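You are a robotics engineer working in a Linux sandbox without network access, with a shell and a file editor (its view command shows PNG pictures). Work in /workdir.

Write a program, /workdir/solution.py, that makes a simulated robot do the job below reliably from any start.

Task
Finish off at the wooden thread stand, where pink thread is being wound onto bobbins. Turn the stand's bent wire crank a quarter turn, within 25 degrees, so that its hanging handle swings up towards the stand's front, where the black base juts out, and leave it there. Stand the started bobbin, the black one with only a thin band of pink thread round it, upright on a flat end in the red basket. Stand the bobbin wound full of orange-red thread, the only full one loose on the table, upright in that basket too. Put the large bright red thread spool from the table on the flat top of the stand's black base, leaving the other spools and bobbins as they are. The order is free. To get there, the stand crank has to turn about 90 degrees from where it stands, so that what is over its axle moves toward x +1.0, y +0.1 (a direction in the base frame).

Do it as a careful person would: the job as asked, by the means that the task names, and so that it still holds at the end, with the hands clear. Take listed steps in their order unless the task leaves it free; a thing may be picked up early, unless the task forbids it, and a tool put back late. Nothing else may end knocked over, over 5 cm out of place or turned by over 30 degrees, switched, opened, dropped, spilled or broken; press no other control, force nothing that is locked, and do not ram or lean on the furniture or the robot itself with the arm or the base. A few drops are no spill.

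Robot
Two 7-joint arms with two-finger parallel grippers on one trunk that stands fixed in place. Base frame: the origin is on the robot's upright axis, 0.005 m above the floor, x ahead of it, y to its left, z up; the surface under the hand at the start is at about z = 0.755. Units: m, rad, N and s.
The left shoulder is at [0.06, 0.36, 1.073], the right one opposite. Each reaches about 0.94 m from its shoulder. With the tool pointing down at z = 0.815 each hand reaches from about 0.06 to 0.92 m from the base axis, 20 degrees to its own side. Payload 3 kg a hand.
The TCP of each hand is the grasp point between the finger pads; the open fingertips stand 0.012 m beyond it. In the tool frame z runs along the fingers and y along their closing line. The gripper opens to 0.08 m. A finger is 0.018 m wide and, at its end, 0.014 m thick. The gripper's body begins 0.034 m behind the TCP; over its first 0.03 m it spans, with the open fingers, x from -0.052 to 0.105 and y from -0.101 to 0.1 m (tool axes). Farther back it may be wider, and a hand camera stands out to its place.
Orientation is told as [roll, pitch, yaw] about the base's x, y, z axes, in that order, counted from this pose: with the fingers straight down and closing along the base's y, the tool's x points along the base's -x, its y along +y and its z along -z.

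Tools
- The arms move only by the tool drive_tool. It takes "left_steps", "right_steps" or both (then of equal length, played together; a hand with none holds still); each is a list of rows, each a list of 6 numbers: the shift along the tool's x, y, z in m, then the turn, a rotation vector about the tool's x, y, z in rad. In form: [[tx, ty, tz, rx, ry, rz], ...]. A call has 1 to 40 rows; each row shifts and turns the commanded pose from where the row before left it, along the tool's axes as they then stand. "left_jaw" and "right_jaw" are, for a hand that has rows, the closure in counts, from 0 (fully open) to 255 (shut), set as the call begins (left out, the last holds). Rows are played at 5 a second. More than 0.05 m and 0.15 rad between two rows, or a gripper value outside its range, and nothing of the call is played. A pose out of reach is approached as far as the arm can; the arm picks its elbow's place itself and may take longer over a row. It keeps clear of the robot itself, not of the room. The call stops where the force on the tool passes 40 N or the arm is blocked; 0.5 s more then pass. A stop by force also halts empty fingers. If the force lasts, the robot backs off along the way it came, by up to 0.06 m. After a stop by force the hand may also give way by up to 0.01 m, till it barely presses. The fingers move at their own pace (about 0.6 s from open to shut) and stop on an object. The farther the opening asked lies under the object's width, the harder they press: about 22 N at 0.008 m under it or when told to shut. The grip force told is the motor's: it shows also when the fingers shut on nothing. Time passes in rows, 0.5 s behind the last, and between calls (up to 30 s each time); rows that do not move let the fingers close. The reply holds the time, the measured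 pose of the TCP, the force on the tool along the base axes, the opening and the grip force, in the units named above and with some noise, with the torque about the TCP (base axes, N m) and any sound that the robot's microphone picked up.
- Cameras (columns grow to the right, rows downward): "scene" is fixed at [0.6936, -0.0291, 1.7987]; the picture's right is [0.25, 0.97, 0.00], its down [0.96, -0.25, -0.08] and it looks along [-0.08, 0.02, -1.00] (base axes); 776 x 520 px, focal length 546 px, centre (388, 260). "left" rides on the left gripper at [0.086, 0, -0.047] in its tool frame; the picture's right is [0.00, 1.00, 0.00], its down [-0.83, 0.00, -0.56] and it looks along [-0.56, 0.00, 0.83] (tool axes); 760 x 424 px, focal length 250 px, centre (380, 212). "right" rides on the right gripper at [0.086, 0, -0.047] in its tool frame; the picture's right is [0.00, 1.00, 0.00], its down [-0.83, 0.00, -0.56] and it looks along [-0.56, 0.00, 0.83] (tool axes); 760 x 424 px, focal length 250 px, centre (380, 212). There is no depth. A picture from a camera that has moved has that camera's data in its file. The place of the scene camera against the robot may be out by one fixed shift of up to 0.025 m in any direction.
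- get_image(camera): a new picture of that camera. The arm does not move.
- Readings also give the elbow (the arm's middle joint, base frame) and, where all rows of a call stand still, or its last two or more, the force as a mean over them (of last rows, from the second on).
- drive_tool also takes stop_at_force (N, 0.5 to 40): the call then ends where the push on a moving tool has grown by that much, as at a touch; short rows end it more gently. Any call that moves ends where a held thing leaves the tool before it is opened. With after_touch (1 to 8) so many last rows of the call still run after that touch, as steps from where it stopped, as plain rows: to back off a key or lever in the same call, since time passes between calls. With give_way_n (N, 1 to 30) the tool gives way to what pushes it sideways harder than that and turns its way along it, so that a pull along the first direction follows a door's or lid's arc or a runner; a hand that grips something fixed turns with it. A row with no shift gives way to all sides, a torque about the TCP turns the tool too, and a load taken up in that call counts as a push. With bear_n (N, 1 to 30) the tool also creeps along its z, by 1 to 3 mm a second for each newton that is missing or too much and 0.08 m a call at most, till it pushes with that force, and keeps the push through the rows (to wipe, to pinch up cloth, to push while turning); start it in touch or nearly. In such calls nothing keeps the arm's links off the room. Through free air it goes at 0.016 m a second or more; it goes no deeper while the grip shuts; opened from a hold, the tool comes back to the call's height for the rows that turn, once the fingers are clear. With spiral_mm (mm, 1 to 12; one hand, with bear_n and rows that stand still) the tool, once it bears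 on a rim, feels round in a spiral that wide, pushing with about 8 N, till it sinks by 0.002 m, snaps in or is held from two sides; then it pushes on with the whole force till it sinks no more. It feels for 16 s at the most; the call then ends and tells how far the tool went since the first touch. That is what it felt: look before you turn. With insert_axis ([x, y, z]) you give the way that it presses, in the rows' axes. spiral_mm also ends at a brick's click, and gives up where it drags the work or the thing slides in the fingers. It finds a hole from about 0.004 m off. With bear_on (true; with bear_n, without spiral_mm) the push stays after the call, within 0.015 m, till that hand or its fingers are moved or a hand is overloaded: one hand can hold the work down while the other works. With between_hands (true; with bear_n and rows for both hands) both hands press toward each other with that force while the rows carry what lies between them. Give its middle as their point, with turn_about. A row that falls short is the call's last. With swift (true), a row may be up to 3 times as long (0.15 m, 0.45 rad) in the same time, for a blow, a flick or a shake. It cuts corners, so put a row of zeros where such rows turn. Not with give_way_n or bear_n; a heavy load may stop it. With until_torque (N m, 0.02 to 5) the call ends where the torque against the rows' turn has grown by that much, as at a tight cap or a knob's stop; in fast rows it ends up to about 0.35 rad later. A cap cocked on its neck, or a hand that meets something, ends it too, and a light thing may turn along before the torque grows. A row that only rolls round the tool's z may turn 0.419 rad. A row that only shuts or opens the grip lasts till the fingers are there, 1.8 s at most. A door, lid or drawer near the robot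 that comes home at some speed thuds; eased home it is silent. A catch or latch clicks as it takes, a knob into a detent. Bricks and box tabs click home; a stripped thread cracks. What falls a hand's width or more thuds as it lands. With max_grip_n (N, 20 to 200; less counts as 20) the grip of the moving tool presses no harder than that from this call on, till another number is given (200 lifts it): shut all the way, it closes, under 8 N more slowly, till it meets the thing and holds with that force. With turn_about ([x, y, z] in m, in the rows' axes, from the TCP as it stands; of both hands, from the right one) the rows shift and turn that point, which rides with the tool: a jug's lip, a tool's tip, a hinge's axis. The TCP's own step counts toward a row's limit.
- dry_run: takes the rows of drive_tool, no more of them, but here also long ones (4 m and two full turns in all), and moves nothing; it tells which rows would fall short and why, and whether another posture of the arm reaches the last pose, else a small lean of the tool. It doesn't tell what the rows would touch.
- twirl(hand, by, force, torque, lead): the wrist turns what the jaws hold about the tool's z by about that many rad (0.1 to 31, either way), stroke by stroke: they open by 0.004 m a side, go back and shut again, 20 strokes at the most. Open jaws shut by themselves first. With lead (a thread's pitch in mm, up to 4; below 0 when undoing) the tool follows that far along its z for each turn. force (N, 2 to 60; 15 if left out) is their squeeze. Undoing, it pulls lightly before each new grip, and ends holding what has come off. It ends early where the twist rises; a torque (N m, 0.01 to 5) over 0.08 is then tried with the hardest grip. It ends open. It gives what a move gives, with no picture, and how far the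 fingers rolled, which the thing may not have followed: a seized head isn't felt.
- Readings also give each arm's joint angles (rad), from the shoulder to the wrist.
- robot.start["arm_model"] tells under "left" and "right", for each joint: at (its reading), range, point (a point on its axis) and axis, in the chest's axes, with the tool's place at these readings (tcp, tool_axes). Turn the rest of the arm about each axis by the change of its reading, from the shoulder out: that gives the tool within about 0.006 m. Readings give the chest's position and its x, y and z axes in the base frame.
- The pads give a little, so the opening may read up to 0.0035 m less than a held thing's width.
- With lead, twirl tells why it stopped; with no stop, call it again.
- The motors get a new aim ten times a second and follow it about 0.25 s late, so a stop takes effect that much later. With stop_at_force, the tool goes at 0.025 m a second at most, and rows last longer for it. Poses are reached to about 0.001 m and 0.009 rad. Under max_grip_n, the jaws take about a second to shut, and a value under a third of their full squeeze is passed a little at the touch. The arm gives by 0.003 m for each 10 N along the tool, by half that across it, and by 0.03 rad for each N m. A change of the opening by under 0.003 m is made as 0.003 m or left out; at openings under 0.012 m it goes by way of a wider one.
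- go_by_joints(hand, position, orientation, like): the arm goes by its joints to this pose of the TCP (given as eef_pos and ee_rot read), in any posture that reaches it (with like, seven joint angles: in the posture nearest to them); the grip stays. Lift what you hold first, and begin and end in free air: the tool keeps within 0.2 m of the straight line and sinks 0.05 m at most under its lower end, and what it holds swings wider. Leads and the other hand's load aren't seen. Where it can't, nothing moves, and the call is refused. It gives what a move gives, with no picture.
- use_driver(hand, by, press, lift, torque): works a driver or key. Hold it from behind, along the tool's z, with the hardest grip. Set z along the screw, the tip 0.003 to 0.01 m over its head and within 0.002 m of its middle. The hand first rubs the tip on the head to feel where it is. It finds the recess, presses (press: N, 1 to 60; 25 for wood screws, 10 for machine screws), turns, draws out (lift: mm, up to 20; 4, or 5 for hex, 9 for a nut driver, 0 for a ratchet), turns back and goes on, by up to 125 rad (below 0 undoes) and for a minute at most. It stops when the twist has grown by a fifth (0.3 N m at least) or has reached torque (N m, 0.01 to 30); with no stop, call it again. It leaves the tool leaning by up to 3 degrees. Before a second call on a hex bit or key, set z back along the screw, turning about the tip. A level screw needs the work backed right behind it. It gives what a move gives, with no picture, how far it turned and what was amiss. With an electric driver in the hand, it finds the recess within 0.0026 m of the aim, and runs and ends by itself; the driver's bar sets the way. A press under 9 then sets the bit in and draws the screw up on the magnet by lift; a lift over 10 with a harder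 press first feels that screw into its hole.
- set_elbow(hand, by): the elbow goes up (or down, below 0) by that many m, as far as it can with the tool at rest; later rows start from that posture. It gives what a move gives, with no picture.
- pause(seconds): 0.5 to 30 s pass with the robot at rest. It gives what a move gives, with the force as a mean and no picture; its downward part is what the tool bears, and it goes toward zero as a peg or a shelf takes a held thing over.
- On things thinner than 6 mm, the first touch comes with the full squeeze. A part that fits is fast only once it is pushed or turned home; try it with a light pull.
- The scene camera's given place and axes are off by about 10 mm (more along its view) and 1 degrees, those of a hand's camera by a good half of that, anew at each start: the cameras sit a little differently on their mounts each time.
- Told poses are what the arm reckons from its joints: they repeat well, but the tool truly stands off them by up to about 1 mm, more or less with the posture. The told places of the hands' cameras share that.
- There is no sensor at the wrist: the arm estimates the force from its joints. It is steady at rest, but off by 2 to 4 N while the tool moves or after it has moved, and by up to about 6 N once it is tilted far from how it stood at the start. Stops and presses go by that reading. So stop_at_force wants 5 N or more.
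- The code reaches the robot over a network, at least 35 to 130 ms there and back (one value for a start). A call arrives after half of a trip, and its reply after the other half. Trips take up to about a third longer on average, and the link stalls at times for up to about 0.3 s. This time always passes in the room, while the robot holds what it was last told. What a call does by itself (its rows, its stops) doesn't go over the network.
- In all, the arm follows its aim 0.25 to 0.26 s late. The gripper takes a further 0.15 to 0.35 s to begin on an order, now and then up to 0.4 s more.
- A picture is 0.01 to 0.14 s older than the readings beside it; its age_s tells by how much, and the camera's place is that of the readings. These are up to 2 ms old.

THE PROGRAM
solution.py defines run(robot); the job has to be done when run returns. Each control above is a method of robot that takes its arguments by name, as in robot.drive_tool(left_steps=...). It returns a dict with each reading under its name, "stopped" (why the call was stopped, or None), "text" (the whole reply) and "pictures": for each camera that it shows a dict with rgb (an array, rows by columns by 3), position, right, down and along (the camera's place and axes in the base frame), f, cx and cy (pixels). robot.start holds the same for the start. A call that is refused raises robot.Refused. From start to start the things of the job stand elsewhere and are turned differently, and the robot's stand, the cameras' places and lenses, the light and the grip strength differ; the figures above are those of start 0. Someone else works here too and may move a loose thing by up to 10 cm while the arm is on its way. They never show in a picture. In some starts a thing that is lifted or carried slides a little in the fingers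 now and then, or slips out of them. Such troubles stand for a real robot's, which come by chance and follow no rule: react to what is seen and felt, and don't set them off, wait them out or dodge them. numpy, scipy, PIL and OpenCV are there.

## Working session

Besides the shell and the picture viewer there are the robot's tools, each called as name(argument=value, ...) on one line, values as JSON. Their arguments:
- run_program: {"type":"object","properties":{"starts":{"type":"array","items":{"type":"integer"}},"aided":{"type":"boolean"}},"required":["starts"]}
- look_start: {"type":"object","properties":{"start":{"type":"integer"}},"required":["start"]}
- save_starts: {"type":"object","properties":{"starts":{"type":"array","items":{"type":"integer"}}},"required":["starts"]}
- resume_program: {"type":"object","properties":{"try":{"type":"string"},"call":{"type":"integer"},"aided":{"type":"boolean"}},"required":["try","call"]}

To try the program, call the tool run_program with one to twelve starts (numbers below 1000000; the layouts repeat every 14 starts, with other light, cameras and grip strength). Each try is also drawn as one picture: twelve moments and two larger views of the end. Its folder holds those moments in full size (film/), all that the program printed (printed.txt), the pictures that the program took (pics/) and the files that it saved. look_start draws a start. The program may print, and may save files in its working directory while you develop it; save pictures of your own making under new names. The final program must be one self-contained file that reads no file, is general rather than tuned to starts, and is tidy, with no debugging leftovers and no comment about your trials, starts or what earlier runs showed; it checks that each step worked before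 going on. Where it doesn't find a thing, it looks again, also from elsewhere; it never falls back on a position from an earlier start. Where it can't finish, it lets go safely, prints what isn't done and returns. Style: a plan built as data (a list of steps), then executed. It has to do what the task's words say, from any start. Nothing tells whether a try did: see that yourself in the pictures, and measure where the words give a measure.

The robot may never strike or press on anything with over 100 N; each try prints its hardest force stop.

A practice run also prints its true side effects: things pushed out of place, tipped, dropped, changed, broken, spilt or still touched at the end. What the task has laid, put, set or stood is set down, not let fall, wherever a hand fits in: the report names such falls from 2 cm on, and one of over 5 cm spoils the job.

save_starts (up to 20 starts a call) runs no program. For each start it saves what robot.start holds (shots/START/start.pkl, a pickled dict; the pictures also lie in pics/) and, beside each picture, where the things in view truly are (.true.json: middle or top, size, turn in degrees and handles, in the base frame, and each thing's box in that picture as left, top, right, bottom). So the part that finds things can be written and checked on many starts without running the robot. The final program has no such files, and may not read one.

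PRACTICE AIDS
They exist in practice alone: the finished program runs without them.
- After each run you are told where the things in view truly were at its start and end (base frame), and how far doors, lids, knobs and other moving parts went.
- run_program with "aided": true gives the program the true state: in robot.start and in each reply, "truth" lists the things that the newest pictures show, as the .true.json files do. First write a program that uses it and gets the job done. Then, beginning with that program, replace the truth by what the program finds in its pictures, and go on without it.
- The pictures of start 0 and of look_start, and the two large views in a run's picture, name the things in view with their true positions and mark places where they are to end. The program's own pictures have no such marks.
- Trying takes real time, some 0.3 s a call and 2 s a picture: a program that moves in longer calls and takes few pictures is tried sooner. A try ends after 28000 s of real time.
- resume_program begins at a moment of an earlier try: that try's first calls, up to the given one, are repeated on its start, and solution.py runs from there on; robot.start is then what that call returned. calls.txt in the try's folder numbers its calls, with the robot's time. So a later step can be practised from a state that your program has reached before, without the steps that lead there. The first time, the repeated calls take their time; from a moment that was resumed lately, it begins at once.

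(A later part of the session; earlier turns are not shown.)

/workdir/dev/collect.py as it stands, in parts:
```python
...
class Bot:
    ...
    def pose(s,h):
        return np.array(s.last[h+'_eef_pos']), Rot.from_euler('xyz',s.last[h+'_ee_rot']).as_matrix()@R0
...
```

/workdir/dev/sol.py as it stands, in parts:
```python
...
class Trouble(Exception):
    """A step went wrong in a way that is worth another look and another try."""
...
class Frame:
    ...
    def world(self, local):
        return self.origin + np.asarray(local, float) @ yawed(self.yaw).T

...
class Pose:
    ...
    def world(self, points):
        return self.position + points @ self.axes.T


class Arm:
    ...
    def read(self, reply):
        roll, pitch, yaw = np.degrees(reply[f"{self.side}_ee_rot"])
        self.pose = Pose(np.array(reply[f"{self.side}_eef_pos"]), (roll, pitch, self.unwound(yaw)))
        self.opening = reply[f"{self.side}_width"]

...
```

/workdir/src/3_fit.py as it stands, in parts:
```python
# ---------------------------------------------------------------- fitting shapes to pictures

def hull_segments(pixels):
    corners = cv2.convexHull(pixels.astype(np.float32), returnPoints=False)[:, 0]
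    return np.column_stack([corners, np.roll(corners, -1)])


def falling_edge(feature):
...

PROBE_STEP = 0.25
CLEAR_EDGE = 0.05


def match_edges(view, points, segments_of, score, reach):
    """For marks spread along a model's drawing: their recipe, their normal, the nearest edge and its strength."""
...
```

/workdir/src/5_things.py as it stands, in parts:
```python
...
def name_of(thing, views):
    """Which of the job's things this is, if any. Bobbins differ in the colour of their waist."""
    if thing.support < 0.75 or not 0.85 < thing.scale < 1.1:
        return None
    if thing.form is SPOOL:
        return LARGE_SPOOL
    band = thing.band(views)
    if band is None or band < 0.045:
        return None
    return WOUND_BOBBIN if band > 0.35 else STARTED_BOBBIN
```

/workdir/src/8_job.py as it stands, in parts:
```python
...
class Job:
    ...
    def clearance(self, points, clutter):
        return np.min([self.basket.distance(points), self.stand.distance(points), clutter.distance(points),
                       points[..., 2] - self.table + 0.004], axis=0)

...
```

```bash
cd /workdir && cat src/8_job.py; cat dev/debug_tail.py; cat dev/build.sh dev/dbg.sh
```

```text
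# ---------------------------------------------------------------- the job

# Poses of the right hand, as (x, y, z, roll, pitch, yaw); the left hand takes their mirror images.
SURVEY_POSES = [(0.55, -0.25, 1.10, 0, 0, 0), (0.62, -0.28, 1.05, 0, -15, 35), (0.66, -0.24, 1.05, 20, -10, 10),
                (0.70, -0.16, 1.06, 0, 12, 0), (0.68, -0.14, 1.04, 0, -35, 0), (0.62, -0.08, 1.05, -20, -15, -5),
                (0.66, -0.04, 1.05, 0, -10, -35), (0.42, -0.10, 1.06, 0, 5, 0)]
SEARCH_POSES = [(0.36, -0.32, 1.05, 0, 20, 0), (0.50, -0.28, 1.03, 0, 10, 0), (0.60, -0.12, 1.03, 0, 10, 0),
                (0.48, -0.02, 1.03, 0, 10, 0), (0.34, -0.08, 1.05, 0, 20, 0)]
REST_POSE = (0.40, -0.37, 1.12, 0, 0, 0)
ROUGH_TABLE_HEIGHT = 0.755

TRAVEL_HEIGHT = 0.145
HOVER = 0.045
APPROACH_PLAY = 0.016
RELEASE_PLAY = 0.009
LEAST_ROOM = 0.002
BOBBIN_PITCH = 14
SPOOL_PITCH = -20
UPRIGHTING_PITCHES = (50, -27)
THREAD_SLACK = 0.04
CRANK_GRIP_RADIUS = 0.058
CRANK_OPENING = 0.024
WIRE_THICKNESS = 0.005


def level_distance(a, b):
    return np.linalg.norm((a - b)[..., :2], axis=-1)


@dataclass
class Load:
    """A held thing, with the pose from which it was taken."""
    name: str
    thing: Thing
    grasp: Pose
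    width: float

    def carried(self, points, pose):
        return pose.world((points - self.grasp.position) @ self.grasp.axes)

    def pose_for(self, place, attitude):
        """The pose at which the thing rests on the place."""
        pose = Pose(np.zeros(3), attitude)
        lowest = self.carried(self.thing.outline(), pose)[:, 2].min()
        return pose.shifted(place - [*self.carried(self.thing.centre, pose)[:2], lowest])


class Job:
    def __init__(self, robot):
        self.robot = robot
        self.arms = [Arm(robot, "left"), Arm(robot, "right")]
        self.table = ROUGH_TABLE_HEIGHT
        self.basket = self.stand = self.crank_goal = self.basket_views = self.load = None
        self.surveys = 0
        self.last_seen, self.set_down_at = {}, {}

    # ---- getting about

    def arms_by_nearness(self, place):
        return sorted(self.arms, key=lambda arm: level_distance(arm.shoulder, place))

    def route(self, arm, pose):
        """Up, across and down, so that the hand and its load pass over all that is on the table."""
        height = self.table + TRAVEL_HEIGHT
        ends = [end.raised(max(height - end.position[2], 0)) for end in (arm.pose, pose)]
        return [*ends, pose]

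    def rest(self, arm):
        pose = arm.mirrored(REST_POSE)
        if np.linalg.norm(arm.pose.position - pose.position) > 0.03:
            arm.move(*self.route(arm, pose), leeway=0.03)

    def clear_way_for(self, arm):
        for other in self.arms:
            if other is not arm:
                self.rest(other)

    def travel(self, arm, pose, **options):
        self.clear_way_for(arm)
        arm.move(*self.route(arm, pose), **options)

    def photograph(self, arm, poses):
        if not self.load:
            arm.open_to(FULL_OPENING)
        views = []
        for pose in poses:
            self.travel(arm, pose, leeway=0.2)
            views.append(arm.look())
        return views

    def clearance(self, points, clutter):
        return np.min([self.basket.distance(points), self.stand.distance(points), clutter.distance(points),
                       points[..., 2] - self.table + 0.004], axis=0)

    def first_reachable(self, arm, poses):
        self.clear_way_for(arm)
        return next((pose for pose in itertools.islice(poses, 24) if arm.reaches(*self.route(arm, pose))), None)

    # ---- looking

    def survey(self):
        shift = self.surveys * np.array([-0.015, 0.01, 0.005])
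        self.surveys += 1
        views = {}
        for arm in self.arms:
            views[arm.side] = self.photograph(arm, [arm.mirrored(pose).shifted(shift) for pose in SURVEY_POSES])
            arm.mount_error = calibrate(views[arm.side])
        both = views["left"] + views["right"]
        self.basket = find_basket(views["right"], self.table)
        self.table = self.basket.origin[2]
        self.stand, _ = find_stand(views["right"], self.basket).refitted(both, (0.003, 0.002))
        self.crank_goal = self.stand.swing + 90
        self.sight(both, np.array([0.55, 0.0]), 0.45)

    def is_surveyed(self):
        return self.stand is not None

    def sight(self, views, place, radius):
        """The job's things that the views show on the table around a place, by name."""
        found = {}
        for lump in lumps(views, self.table, place[:2] - radius, place[:2] + radius):
            if self.basket.beyond_rim(lump) > -0.008 and self.stand.distance(lump) > 0.008:
                thing = recognise(views, lump, self.table)
                name = name_of(thing, views)
                if name and (name not in found or thing.support > found[name].support):
                    found[name] = thing
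        self.last_seen.update({name: thing.centre for name, thing in found.items()})
        return found

    def inspect_table(self, place, arm=None):
        x, y = np.clip(place[0], 0.3, self.stand.origin[0] - 0.1), place[1]
        arm = arm if arm and level_distance(arm.shoulder, place) < 0.8 else self.arms_by_nearness(place)[0]
        return self.photograph(arm, [Pose.of_camera(np.array([x - 0.15, y + side, self.table + 0.2]), (0, 0, 0))
                                     for side in (0.08, -0.08)])

    def inspect_basket(self):
        """Views into the basket, good till a hand next touches something."""
        for _ in range(3):
            if self.basket_views:
                return self.basket_views
            known = self.basket
            views = self.photograph(self.arms_by_nearness(known.origin)[0],
                                    [Pose.of_camera(known.world(offset), (0, BOBBIN_PITCH, known.yaw))
                                     for offset in ((-0.15, 0.05, 0.27), (-0.15, -0.05, 0.27), (-0.12, 0, 0.22))])
            self.basket = find_basket(views, self.table, known)
            if level_distance(self.basket.origin, known.origin) < 0.02:
                self.basket_views = views
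        raise Trouble("the basket keeps moving")

    def inspect_base(self):
        arm = self.arms_by_nearness(self.stand.origin)[0]
        return arm, self.photograph(arm, [
            Pose.of_camera(self.stand.world(offset), (0, -15, self.stand.yaw - 10 * arm.outward))
            for offset in ((-0.24, 0.06 * arm.outward, 0.10), (-0.23, -0.02 * arm.outward, 0.05))])

    def inspect_crank(self):
        elbow = Frame(self.stand.world(Stand.ELBOW), self.stand.yaw)
        arm = self.arms_by_nearness(elbow.origin)[0]
        views = self.photograph(arm, [Pose.of_camera(elbow.world(offset), (0, pitch, elbow.yaw + yaw))
                                      for offset, pitch, yaw in (((-0.23, 0.07, -0.04), -50, -10),
                                                                 ((-0.22, -0.03, 0.08), -30, 10),
                                                                 ((-0.22, -0.09, -0.05), -55, 20))])
        stand, support = self.stand.swung(views, -45, 180)[0].refitted(views, (0.004, 0.002, 0.002), firmness=10)
        if support < 0.6:
            raise Trouble("the crank is not clearly seen")
        self.stand = stand
        return arm

    def seek_nearby(self, name, arm):
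        for _ in range(3):
            if name not in self.last_seen:
                break
            place = self.last_seen.pop(name)
            views = self.inspect_table(place, arm)
            thing = self.sight(views, place, 0.2).get(name)
            if thing and level_distance(thing.centre, place) < 0.05:
                return thing, table_clutter(views, thing.centre, self.table).without(thing, 0.01)
        return None

    def seek_all_over(self, name, arm):
        views = [view for looker in self.arms
                 for view in self.photograph(looker, [looker.mirrored(pose) for pose in SEARCH_POSES])]
        self.sight(views, np.array([0.55, 0.0]), 0.45)
        return self.seek_nearby(name, arm)

    def locate(self, name, arm):
        """The thing as it is now, and what stands around it."""
        for seek in (self.seek_nearby, self.seek_all_over):
            if found := seek(name, arm):
                return found
        raise Trouble(f"the {name} is nowhere in sight")

    # ---- taking up and setting down

    def best_grasp(self, arm, thing, attitudes, clutter):
        """Of the grasps that the arm reaches, the one with the most room; earlier attitudes win ties."""
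        skin, ranked = hand_points(2 * thing.radius + APPROACH_PLAY), []
        rise = thing.height - 0.005 if thing.heading is None else thing.radius + 0.002
        for rank, attitude in enumerate(attitudes):
            pose = Pose(np.array([*thing.centre[:2], thing.ground + rise]), attitude)
            room = self.clearance(pose.world(skin), clutter).min()
            if room > LEAST_ROOM:
                ranked.append((min(room, 0.012) - 0.0001 * rank, pose))
        return self.first_reachable(arm, (pose for _, pose in sorted(ranked, key=lambda option: -option[0])))

    def pick(self, arm, name, thing, grasp):
        arm.open_to(2 * thing.radius + APPROACH_PLAY)
        self.travel(arm, grasp.raised(HOVER))
        seen = thing.refitted([arm.look()], thing.ground, rise=0.0003)
        turn = 0 if thing.heading is None else seen.heading - thing.heading
        if seen.support < 0.7 or level_distance(seen.centre, thing.centre) > 0.006 or abs(turn) > 10:
            raise Trouble(f"the {name} is no longer where it was")
        grasp = grasp.shifted((seen.centre - thing.centre) * [1, 1, 0])
        arm.feel(grasp, 0.005, 8)
        if np.linalg.norm(arm.pose.position - grasp.position) > 0.0035:
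            raise Trouble(f"something bars the way to the {name}")
        self.basket_views = None
        self.set_down_at.pop(name, None)
        arm.close_on(2 * seen.radius, 0.006)
        self.load = Load(name, seen, grasp, arm.opening)
        arm.move(grasp.raised(HOVER), stride=0.02)

    def room_for_load(self, places, attitudes, clutter):
        """For each place and attitude, the least gap that the load or the opened hand would leave."""
        load, rooms = self.load, []
        skin = hand_points(load.width + RELEASE_PLAY)
        core = load.thing.centre + np.outer([-0.012, 0, 0.012], load.thing.axes[:, 2])
        for attitude in attitudes:
            pose = load.pose_for(np.zeros(3), attitude)
            own = clutter.gap(places[:, None] + load.carried(core, pose)).min(axis=1) - load.thing.radius
            rooms.append(own)
            free = own > 0
            rooms[-1][free] = np.minimum(own[free], self.clearance(places[free, None] + pose.world(skin), clutter).min(axis=1))
        return np.column_stack(rooms)

    def best_place(self, arm, places, attitudes, rooms, merits):
        order = np.argsort(-merits, axis=None)[:np.count_nonzero(rooms > LEAST_ROOM)]
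        picks = np.concatenate([order[:1], order[1::max(len(order) // 24, 1)]])
        pose = self.first_reachable(arm, (self.load.pose_for(places[row], attitudes[column])
                                          for row, column in zip(*np.unravel_index(picks, merits.shape))))
        if pose is None:
            raise Trouble(f"there is no room within reach for the {self.load.name}")
        return pose

    def set_down(self, arm, pose):
        """Lowers the load till it touches, lets go and rises. Returns where it was left."""
        self.travel(arm, pose.raised(HOVER), stride=0.03)
        arm.feel(pose.raised(0.018), 0.005, 8)
        if arm.pose.position[2] > pose.position[2] + 0.022:
            raise Trouble(f"something is under the {self.load.name}")
        arm.feel(pose.raised(-0.005), 0.0015, 6, sure_within=0.009)
        load, self.load = self.load, None
        place = self.last_seen[load.name] = load.carried(load.thing.centre, arm.pose)
        arm.open_to(load.width + RELEASE_PLAY)
        arm.move(pose.raised(0.07), stride=0.015)
        return place

    def rearrange(self, name, thing, clutter):
        """Moves a thing that is hemmed in, out of reach or on its side to the open middle of the table."""
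        middle = np.array([0.48, 0.0, self.table])
        open_table = table_clutter(self.inspect_table(middle), middle, self.table).without(thing, 0.01)
        yaws = np.arange(0, 360, 15) if thing.heading is None else thing.heading + np.array([0, 180])
        tilts = [(0, pitch) for pitch in (0, 14, 30, 45, -20)] + [(roll, 14) for roll in (-15, 15)]
        ways = [(tilts, 0)]
        if thing.form is BOBBIN and thing.heading is not None:
            ways.insert(0, ([(0, UPRIGHTING_PITCHES[0])], UPRIGHTING_PITCHES[1] - UPRIGHTING_PITCHES[0]))
        for (tilts, tipping), arm in itertools.product(ways, self.arms_by_nearness(thing.centre)):
            attitudes = [(*tilt, yaw) for tilt in tilts for yaw in arm.usable_yaws(yaws)]
            if grasp := self.best_grasp(arm, thing, attitudes, clutter):
                self.pick(arm, name, thing, grasp)
                places = middle + grid(np.arange(-0.08, 0.09, 0.01), np.arange(-0.12, 0.13, 0.01), [0])
                attitudes = [(grasp.attitude[0], grasp.attitude[1] + tipping, 0)]
                rooms = self.room_for_load(places, attitudes, open_table)
                merits = np.minimum(rooms, 0.005) + np.minimum(open_table.gap(places), 0.09)[:, None] / 10
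                self.set_down(arm, self.best_place(arm, places, attitudes, rooms, merits))
                return
        raise Trouble(f"the hands can't get at the {name}")

    def fetch(self, name, arm):
        """Takes a thing up in the grasp that its place calls for."""
        for _ in range(4):
            thing, clutter = self.locate(name, arm)
            if thing.form is SPOOL:
                yaws = [0] if thing.heading is None else thing.heading + np.array([0, 180])
                attitudes = [(0, SPOOL_PITCH, yaw) for yaw in arm.usable_yaws(yaws)]
            else:
                yaws = np.arange(0, 360, 15) if thing.heading is None else []
                attitudes = [(0, BOBBIN_PITCH, yaw) for yaw in arm.usable_yaws(yaws)]
            if grasp := self.best_grasp(arm, thing, attitudes, clutter):
                return self.pick(arm, name, thing, grasp)
            self.rearrange(name, thing, clutter)
        raise Trouble(f"the {name} won't come to stand handily")

    def recover(self):
        """Puts back what is still held, and lifts the hands."""
        for arm in self.arms:
            if self.load and arm.held_width:
                self.set_down(arm, self.load.grasp)
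        self.load = None
        for arm in self.arms:
            if arm.pose.position[2] < self.table + TRAVEL_HEIGHT - 0.01:
                arm.move(self.route(arm, arm.pose)[0], stride=0.02, leeway=0.03)

    # ---- the steps

    def spot_in_basket(self, arm, views):
        """The roomiest spot, chosen so that one as good remains if the other bobbin is still to come."""
        places = self.basket.world(grid(np.arange(-0.104, 0.06, 0.002), np.arange(-0.03, 0.031, 0.003), [0.004]))
        attitudes = [(0, BOBBIN_PITCH, self.basket.yaw + turn) for turn in np.arange(-42, 43, 7)]
        rooms = self.room_for_load(places, attitudes, basket_clutter(views, self.basket))
        merits = rooms.copy()
        if not {WOUND_BOBBIN, STARTED_BOBBIN} & set(self.set_down_at):
            depths = self.basket.local(places)[:, 0]
            gaps = level_distance(places[:, None], places) - 2 * self.load.thing.radius - 0.002
            second = np.where(depths < depths[:, None], np.minimum(gaps, rooms.max(axis=1)), -1).max(axis=1)
            merits = np.minimum(rooms, second[:, None]) + rooms / 10
        return self.best_place(arm, places, attitudes, rooms, merits)

    def draw_slack(self, arm, pose):
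        """Draws off more thread than the bobbin needs at the pose, so that the crank can't tug at it."""
        length = np.linalg.norm(pose.position - self.stand.origin) + THREAD_SLACK
        y, z = self.stand.local(pose.position)[1], TRAVEL_HEIGHT - Stand.AXLE_HEIGHT
        self.travel(arm, Pose(self.stand.world([-np.sqrt(length ** 2 - y ** 2 - z ** 2), y, z]), pose.attitude),
                    stride=0.03)

    def stand_in_basket(self, name):
        arm = self.arms_by_nearness(self.basket.origin)[0]
        views = self.inspect_basket()
        self.fetch(name, arm)
        for _ in range(3):
            pose = self.spot_in_basket(arm, views)
            if name == STARTED_BOBBIN:
                self.draw_slack(arm, pose)
            self.travel(arm, self.route(arm, pose)[1], stride=0.03)
            basket, support = self.basket.refitted([arm.look()], (0.006, 0.003), firmness=50)
            if support > 0.6 and level_distance(basket.origin, self.basket.origin) < 0.003:
                self.set_down_at[name] = self.basket.local(self.set_down(arm, pose))
                return
            self.basket_views = None
            views = self.inspect_basket()
        raise Trouble("the basket won't stay put")

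    def stands_in_basket(self, name):
        if name not in self.set_down_at:
            return False
        views = self.inspect_basket()
        place = self.basket.world(self.set_down_at[name])
        thing = recognise(views, place, self.basket.floor)
        return thing.form is BOBBIN and thing.heading is None and thing.support > 0.7

    def put_on_base(self, name):
        arm, views = self.inspect_base()
        self.fetch(name, arm)
        places = self.stand.world(grid(np.arange(-0.098, -0.05, 0.002), np.arange(-0.05, 0.051, 0.002),
                                       [Stand.BASE_TOP]))
        attitudes = [(0, SPOOL_PITCH, self.stand.yaw + turn) for turn in np.arange(-15, 16, 5)]
        rooms = self.room_for_load(places, attitudes, base_clutter(views, self.stand))
        merits = rooms + 0.1 * self.stand.local(places)[:, :1]
        self.set_down_at[name] = self.set_down(arm, self.best_place(arm, places, attitudes, rooms, merits))

    def lies_on_base(self, name):
        if name not in self.set_down_at:
            return False
        _, views = self.inspect_base()
        thing = Thing(SPOOL, self.set_down_at[name], self.stand.yaw).refitted(views, self.stand.base_top,
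                                                                              (0.02, 0.008, 0.004, 0.002))
        x, y, _ = self.stand.local(thing.centre)
        return thing.support > 0.7 and x > -0.115 and abs(y) < 0.07

    def turn_crank(self):
        arm = self.inspect_crank()
        swings = np.linspace(self.stand.swing, self.crank_goal + 2, 19)
        for steepest in (-57, -62, -67):
            arc = [Pose(self.stand.on_crank(CRANK_GRIP_RADIUS, swing=swing),
                        (0, np.interp(swing, (12, 102), (steepest, -27)), self.stand.yaw)) for swing in swings]
            if arm.reaches(*self.route(arm, arc[0].backed(0.09)), *arc[::6]):
                break
        else:
            raise Trouble("the crank is out of reach")
        arm.open_to(CRANK_OPENING)
        self.travel(arm, arc[0].backed(0.09))
        self.basket_views = None
        try:
            arm.feel(arc[0], 0.005, 10)
            if np.linalg.norm(arm.pose.position - arc[0].position) > 0.004:
                raise Trouble("something bars the way to the crank")
            arm.close_on(WIRE_THICKNESS, 0.0025)
            self.crank_turned = True
            arm.move(*arc[1:])
        finally:
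            arm.open_to(CRANK_OPENING)
            arm.move(arm.pose.backed(0.07), stride=0.015)

    def crank_is_up(self):
        if not getattr(self, "crank_turned", False):
            return False
        self.inspect_crank()
        return abs(self.stand.swing - self.crank_goal) < 12


@dataclass(frozen=True)
class Step:
    aim: str
    action: callable
    check: callable
    arguments: tuple = ()


SURVEY = Step("find the basket and the stand", Job.survey, Job.is_surveyed)
PLAN = [
    Step("stand the wound bobbin in the basket", Job.stand_in_basket, Job.stands_in_basket, (WOUND_BOBBIN,)),
    Step("stand the started bobbin in the basket", Job.stand_in_basket, Job.stands_in_basket, (STARTED_BOBBIN,)),
    Step("put the large spool on the stand's base", Job.put_on_base, Job.lies_on_base, (LARGE_SPOOL,)),
    Step("turn the crank a quarter turn", Job.turn_crank, Job.crank_is_up),
]


def carry_out(job, step, attempts):
    """Acts till the step's check holds, and tells whether it does."""
    for attempts_left in range(attempts, -1, -1):
        try:
            if step.check(job, *step.arguments):
                return True
            if attempts_left:
                step.action(job, *step.arguments)
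        except (Trouble, job.robot.Refused) as trouble:
            print(f"While trying to {step.aim}: {trouble}.")
            with contextlib.suppress(Trouble, job.robot.Refused):
                job.recover()
    return False


def run(robot):
    job = Job(robot)
    undone = PLAN
    if carry_out(job, SURVEY, attempts=3):
        for step in PLAN:
            carry_out(job, step, attempts=5)
        undone = [step for step in PLAN if not carry_out(job, step, attempts=2)]
    for arm in job.arms:
        with contextlib.suppress(Trouble, robot.Refused):
            job.rest(arm)
    for step in undone:
        print(f"Not done: {step.aim}.")


# ================================================================ tracing (development only)
import pickle, time as _time, functools, traceback
np.set_printoptions(suppress=True, precision=4, linewidth=200)
_LOG = []; _STATE = {'t': 0, 'tag': '', 'calls': 0}
def _short(x):
    if isinstance(x, Pose): return f"P({np.round(x.position,4)},{np.round(x.attitude,1)})"
    if isinstance(x, Thing): return f"T({'B' if x.form is BOBBIN else 'S'},{np.round(x.centre,4)},{x.heading if x.heading is None else round(x.heading)},s{x.scale:.3f},sup{x.support:.2f})"
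    if isinstance(x, Arm): return x.side
    if isinstance(x, Stand): return f"Stand({np.round(x.origin,4)},{x.yaw:.1f},sw{x.swing:.1f})"
    if isinstance(x, Basket): return f"Basket({np.round(x.origin,4)},{x.yaw:.1f},{x.scale:.3f})"
    if isinstance(x, dict): return '{' + ','.join(f'{k}:{_short(v)}' for k, v in x.items()) + '}'
    if isinstance(x, (tuple, list)): return f'[{len(x)}]' if len(x) > 3 or (x and isinstance(x[0], View)) else '(' + ','.join(map(_short, x)) + ')'
    if isinstance(x, np.ndarray): return str(np.round(x, 4)) if x.size < 8 else f'a{x.shape}'
    if isinstance(x, (Clutter, Job, View)): return '.'
    if isinstance(x, (float, np.floating)): return f'{x:.4f}'
    return str(x)
def _say(*a): print(f"#{_STATE['calls']} t{_STATE['t']:.0f}", *a)
def _trace(owner, name, after=None):
    f = owner[name] if isinstance(owner, dict) else getattr(owner, name)
    @functools.wraps(f)
    def g(*a, **k):
        old = _STATE['tag']; _STATE['tag'] = old + '/' + name
        try: r = f(*a, **k)
        finally: _STATE['tag'] = old
        _say(name, *[_short(x) for x in a if _short(x) != '.'], '->', _short(r), after(a, r) if after else '')
        return r
    if isinstance(owner, dict): owner[name] = g
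    else: setattr(owner, name, g)
for _n in ['sight', 'best_grasp', 'pick', 'set_down', 'rearrange', 'locate']: _trace(Job, _n)
_trace(Job, 'best_place', lambda a, r: f"room {a[4].flat[a[5].argmax()]:.4f} merit {a[5].max():.4f}")
_trace(Job, 'inspect_crank', lambda a, r: _short(a[0].stand))
_trace(Job, 'inspect_base'); _trace(Job, 'inspect_basket')
_trace(Arm, 'feel', lambda a, r: f"{(a[0].pose.position - a[1].position) * 1000}")
_trace(Arm, 'close_on', lambda a, r: a[0].opening)
for _n in ['calibrate', 'find_basket', 'find_stand']: _trace(globals(), _n)
def _quiet(owner, name, when):
    f = getattr(owner, name)
    def g(self, views, *a, **k):
        r = f(self, views, *a, **k)
        if when(views): _say('  fit', _STATE['tag'], _short(r))
        return r
    setattr(owner, name, g)
_quiet(Thing, 'refitted', lambda v: _STATE['tag'].endswith('pick') or _STATE['tag'] == '')
_quiet(Basket, 'refitted', lambda v: len(v) == 1)
_quiet(Stand, 'refitted', lambda v: 'find_stand' not in _STATE['tag'])
_name_of = name_of
def name_of(thing, views):
    r = _name_of(thing, views)
    if r or (thing.support > 0.9): _say('   name', _short(thing), _short(thing.band(views)), r)
    return r
_look = Arm.look
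def _logged_look(self):
    v = _look(self); _LOG.append((_STATE['calls'], _STATE['tag'], self.side, _STATE['picture'], v.tool, _STATE.get('truth'))); return v
Arm.look = _logged_look
class _Spy:
    def __init__(self, robot): self._r = robot
    def __getattr__(self, n):
        f = getattr(self._r, n)
        if n in ('start', 'Refused'): return f
        def g(**k):
            r = f(**k); _STATE['calls'] += 1; _STATE['t'] = r.get('time', _STATE['t'])
            if n == 'get_image': _STATE['picture'] = r['pictures'][k['camera']]; _STATE['truth'] = r.get('truth')
            if r.get('stopped') and 'as much as was asked' not in r['stopped']: _say('STOPPED', r['stopped'])
            if n == 'dry_run' and 'short' in r['text']: _say('dry', r['text'][:150])
            if 'sound' in str(r.get('text')) or 'hear' in str(r.get('text')): _say('SOUND', [l for l in r['text'].split('\n') if 'sound' in l or 'hear' in l])
            return r
        return g
_run = run; _Job_init = Job.__init__
def _init(self, robot): _Job_init(self, robot); _STATE['job'] = self
Job.__init__ = _init
def run(robot):
    import io, sys
    out = sys.stdout; sys.stdout = open('trace.txt', 'w')
    try: _run(_Spy(robot))
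    except Exception: traceback.print_exc(file=sys.stdout)
    finally:
        _say('end'); sys.stdout.close(); sys.stdout = out
        print(''.join(l for l in open('trace.txt') if not l.startswith('#'))[:1500])
        for e in _LOG: e[3]['rgb'] = cv2.imencode('.jpg', e[3]['rgb'], [cv2.IMWRITE_JPEG_QUALITY, 97, cv2.IMWRITE_JPEG_SAMPLING_FACTOR, 0x111111])[1]
        pickle.dump((_LOG, {a.side: a.mount_error for a in _STATE['job'].arms}), open('log.pkl', 'wb'))
cd /workdir; cat src/[0-9]_*.py > dev/sol.py
sh /workdir/dev/build.sh; cat /workdir/dev/sol.py /workdir/dev/debug_tail.py > /workdir/solution.py; cd /workdir && python -c "import solution"; rm -rf /workdir/__pycache__
```

```bash
cd /workdir && python - <<'EOF'
import re
p='src/5_things.py'; s=open(p).read()
s=s.replace("band < 0.045","band < 0.09").replace("band > 0.35","band > 0.39")
open(p,'w').write(s)
p='src/8_job.py'; s=open(p).read()
s=s.replace("""        self.surveys = 0
        self.last_seen""","""        self.surveys = 0
        self.crank_turned = False
        self.last_seen""")
s=s.replace('if not getattr(self, "crank_turned", False):','if not self.crank_turned:')
s=s.replace("""        for _ in range(3):
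            if self.basket_views:
                return self.basket_views
            known = self.basket
""","""        for _ in range(0 if self.basket_views else 3):
            known = self.basket
""")
s=s.replace("""                self.basket_views = views
        raise Trouble("the basket keeps moving")
""","""                self.basket_views = views
                break
        if not self.basket_views:
            raise Trouble("the basket keeps moving")
        return self.basket_views
""")
s=s.replace("""            rooms.append(own)
            free = own > 0
            rooms[-1][free] = np.minimum(own[free], self.clearance(places[free, None] + pose.world(skin), clutter).min(axis=1))
""","""            free = own > 0
            hand = self.clearance(places[free, None] + pose.world(skin), clutter).min(axis=1)
            own[free] = np.minimum(own[free], hand)
            rooms.append(own)
""")
open(p,'w').write(s)
p='src/3_fit.py'; s=open(p).read()
s=s.replace("""PROBE_STEP = 0.25
CLEAR_EDGE = 0.05


""","")
s=s.replace("""fitting shapes to pictures

""","""fitting shapes to pictures

PROBE_STEP = 0.25
CLEAR_EDGE = 0.05


""")
open(p,'w').write(s)
EOF
sh dev/dbg.sh; cat dev/data.py; ls runs
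```

```text
import sys,pickle,glob,os,time; sys.path.insert(0,'/workdir/dev')
os.system('sh /workdir/dev/build.sh')
from sol import *
from mont import mont
np.set_printoptions(suppress=True,precision=4,linewidth=200)
def tool_of(pic):
    C=np.column_stack([pic['right'],pic['down'],pic['along']]); M=np.array([[0,-0.8268,-0.5625],[1,0,0],[0,-0.5625,0.8268]])
    R=C@M.T; return np.array(pic['position'])-R@CAMERA_IN_TOOL,R,0.08
def load(s,run='006',cal=True):
    L=pickle.load(open(f'/workdir/runs/{run}_start{s}/log.pkl','rb')); D={}; T={}
    for t in L[0][2]['truth']: T.setdefault(t['name'],t)
    for tag,cam,r in L[1:]:
        p=r['pictures'][cam]; D.setdefault((cam,tag),[]).append(View(p,tool_of(p) if cam!='scene' else None))
    if cal:
        m=pickle.load(open('/workdir/dev/mounts.pkl','rb'))
        for (cam,tag),vs in D.items():
            if cam!='scene':
                for v in vs: v.mount(m[s,cam])
    return D,T
STARTS=[0,1,2,7,8,9]
def bgr(v): return v.rgb[...,::-1].copy()
def dots(im,px,c=(0,255,255),k=1):
    for p in np.atleast_2d(px):
        if np.all(np.abs(p)<5000): cv2.circle(im,(int(round((p[0]+.5)*k)),int(round((p[1]+.5)*k))),1,c,-1)
def loadrun(d):
    """list of (call,tag,side,View,truth)"""
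    L,M=pickle.load(open(f'/workdir/runs/{d}/log.pkl','rb')); out=[]
    for call,tag,side,p,tool,truth in L:
        p=dict(p); p['rgb']=cv2.imdecode(p['rgb'],1); v=View(p,tool)
        if M[side] is not None: v.mount(M[side])
        out.append((call,tag,side,v,truth))
    return out
def views(R,a,b): return [e[3] for e in R if a<=e[0]<=b]
003_start0
004_start0
005_start0
005_start5
006_start0
006_start1
006_start2
006_start7
006_start8
006_start9
007_start0
```

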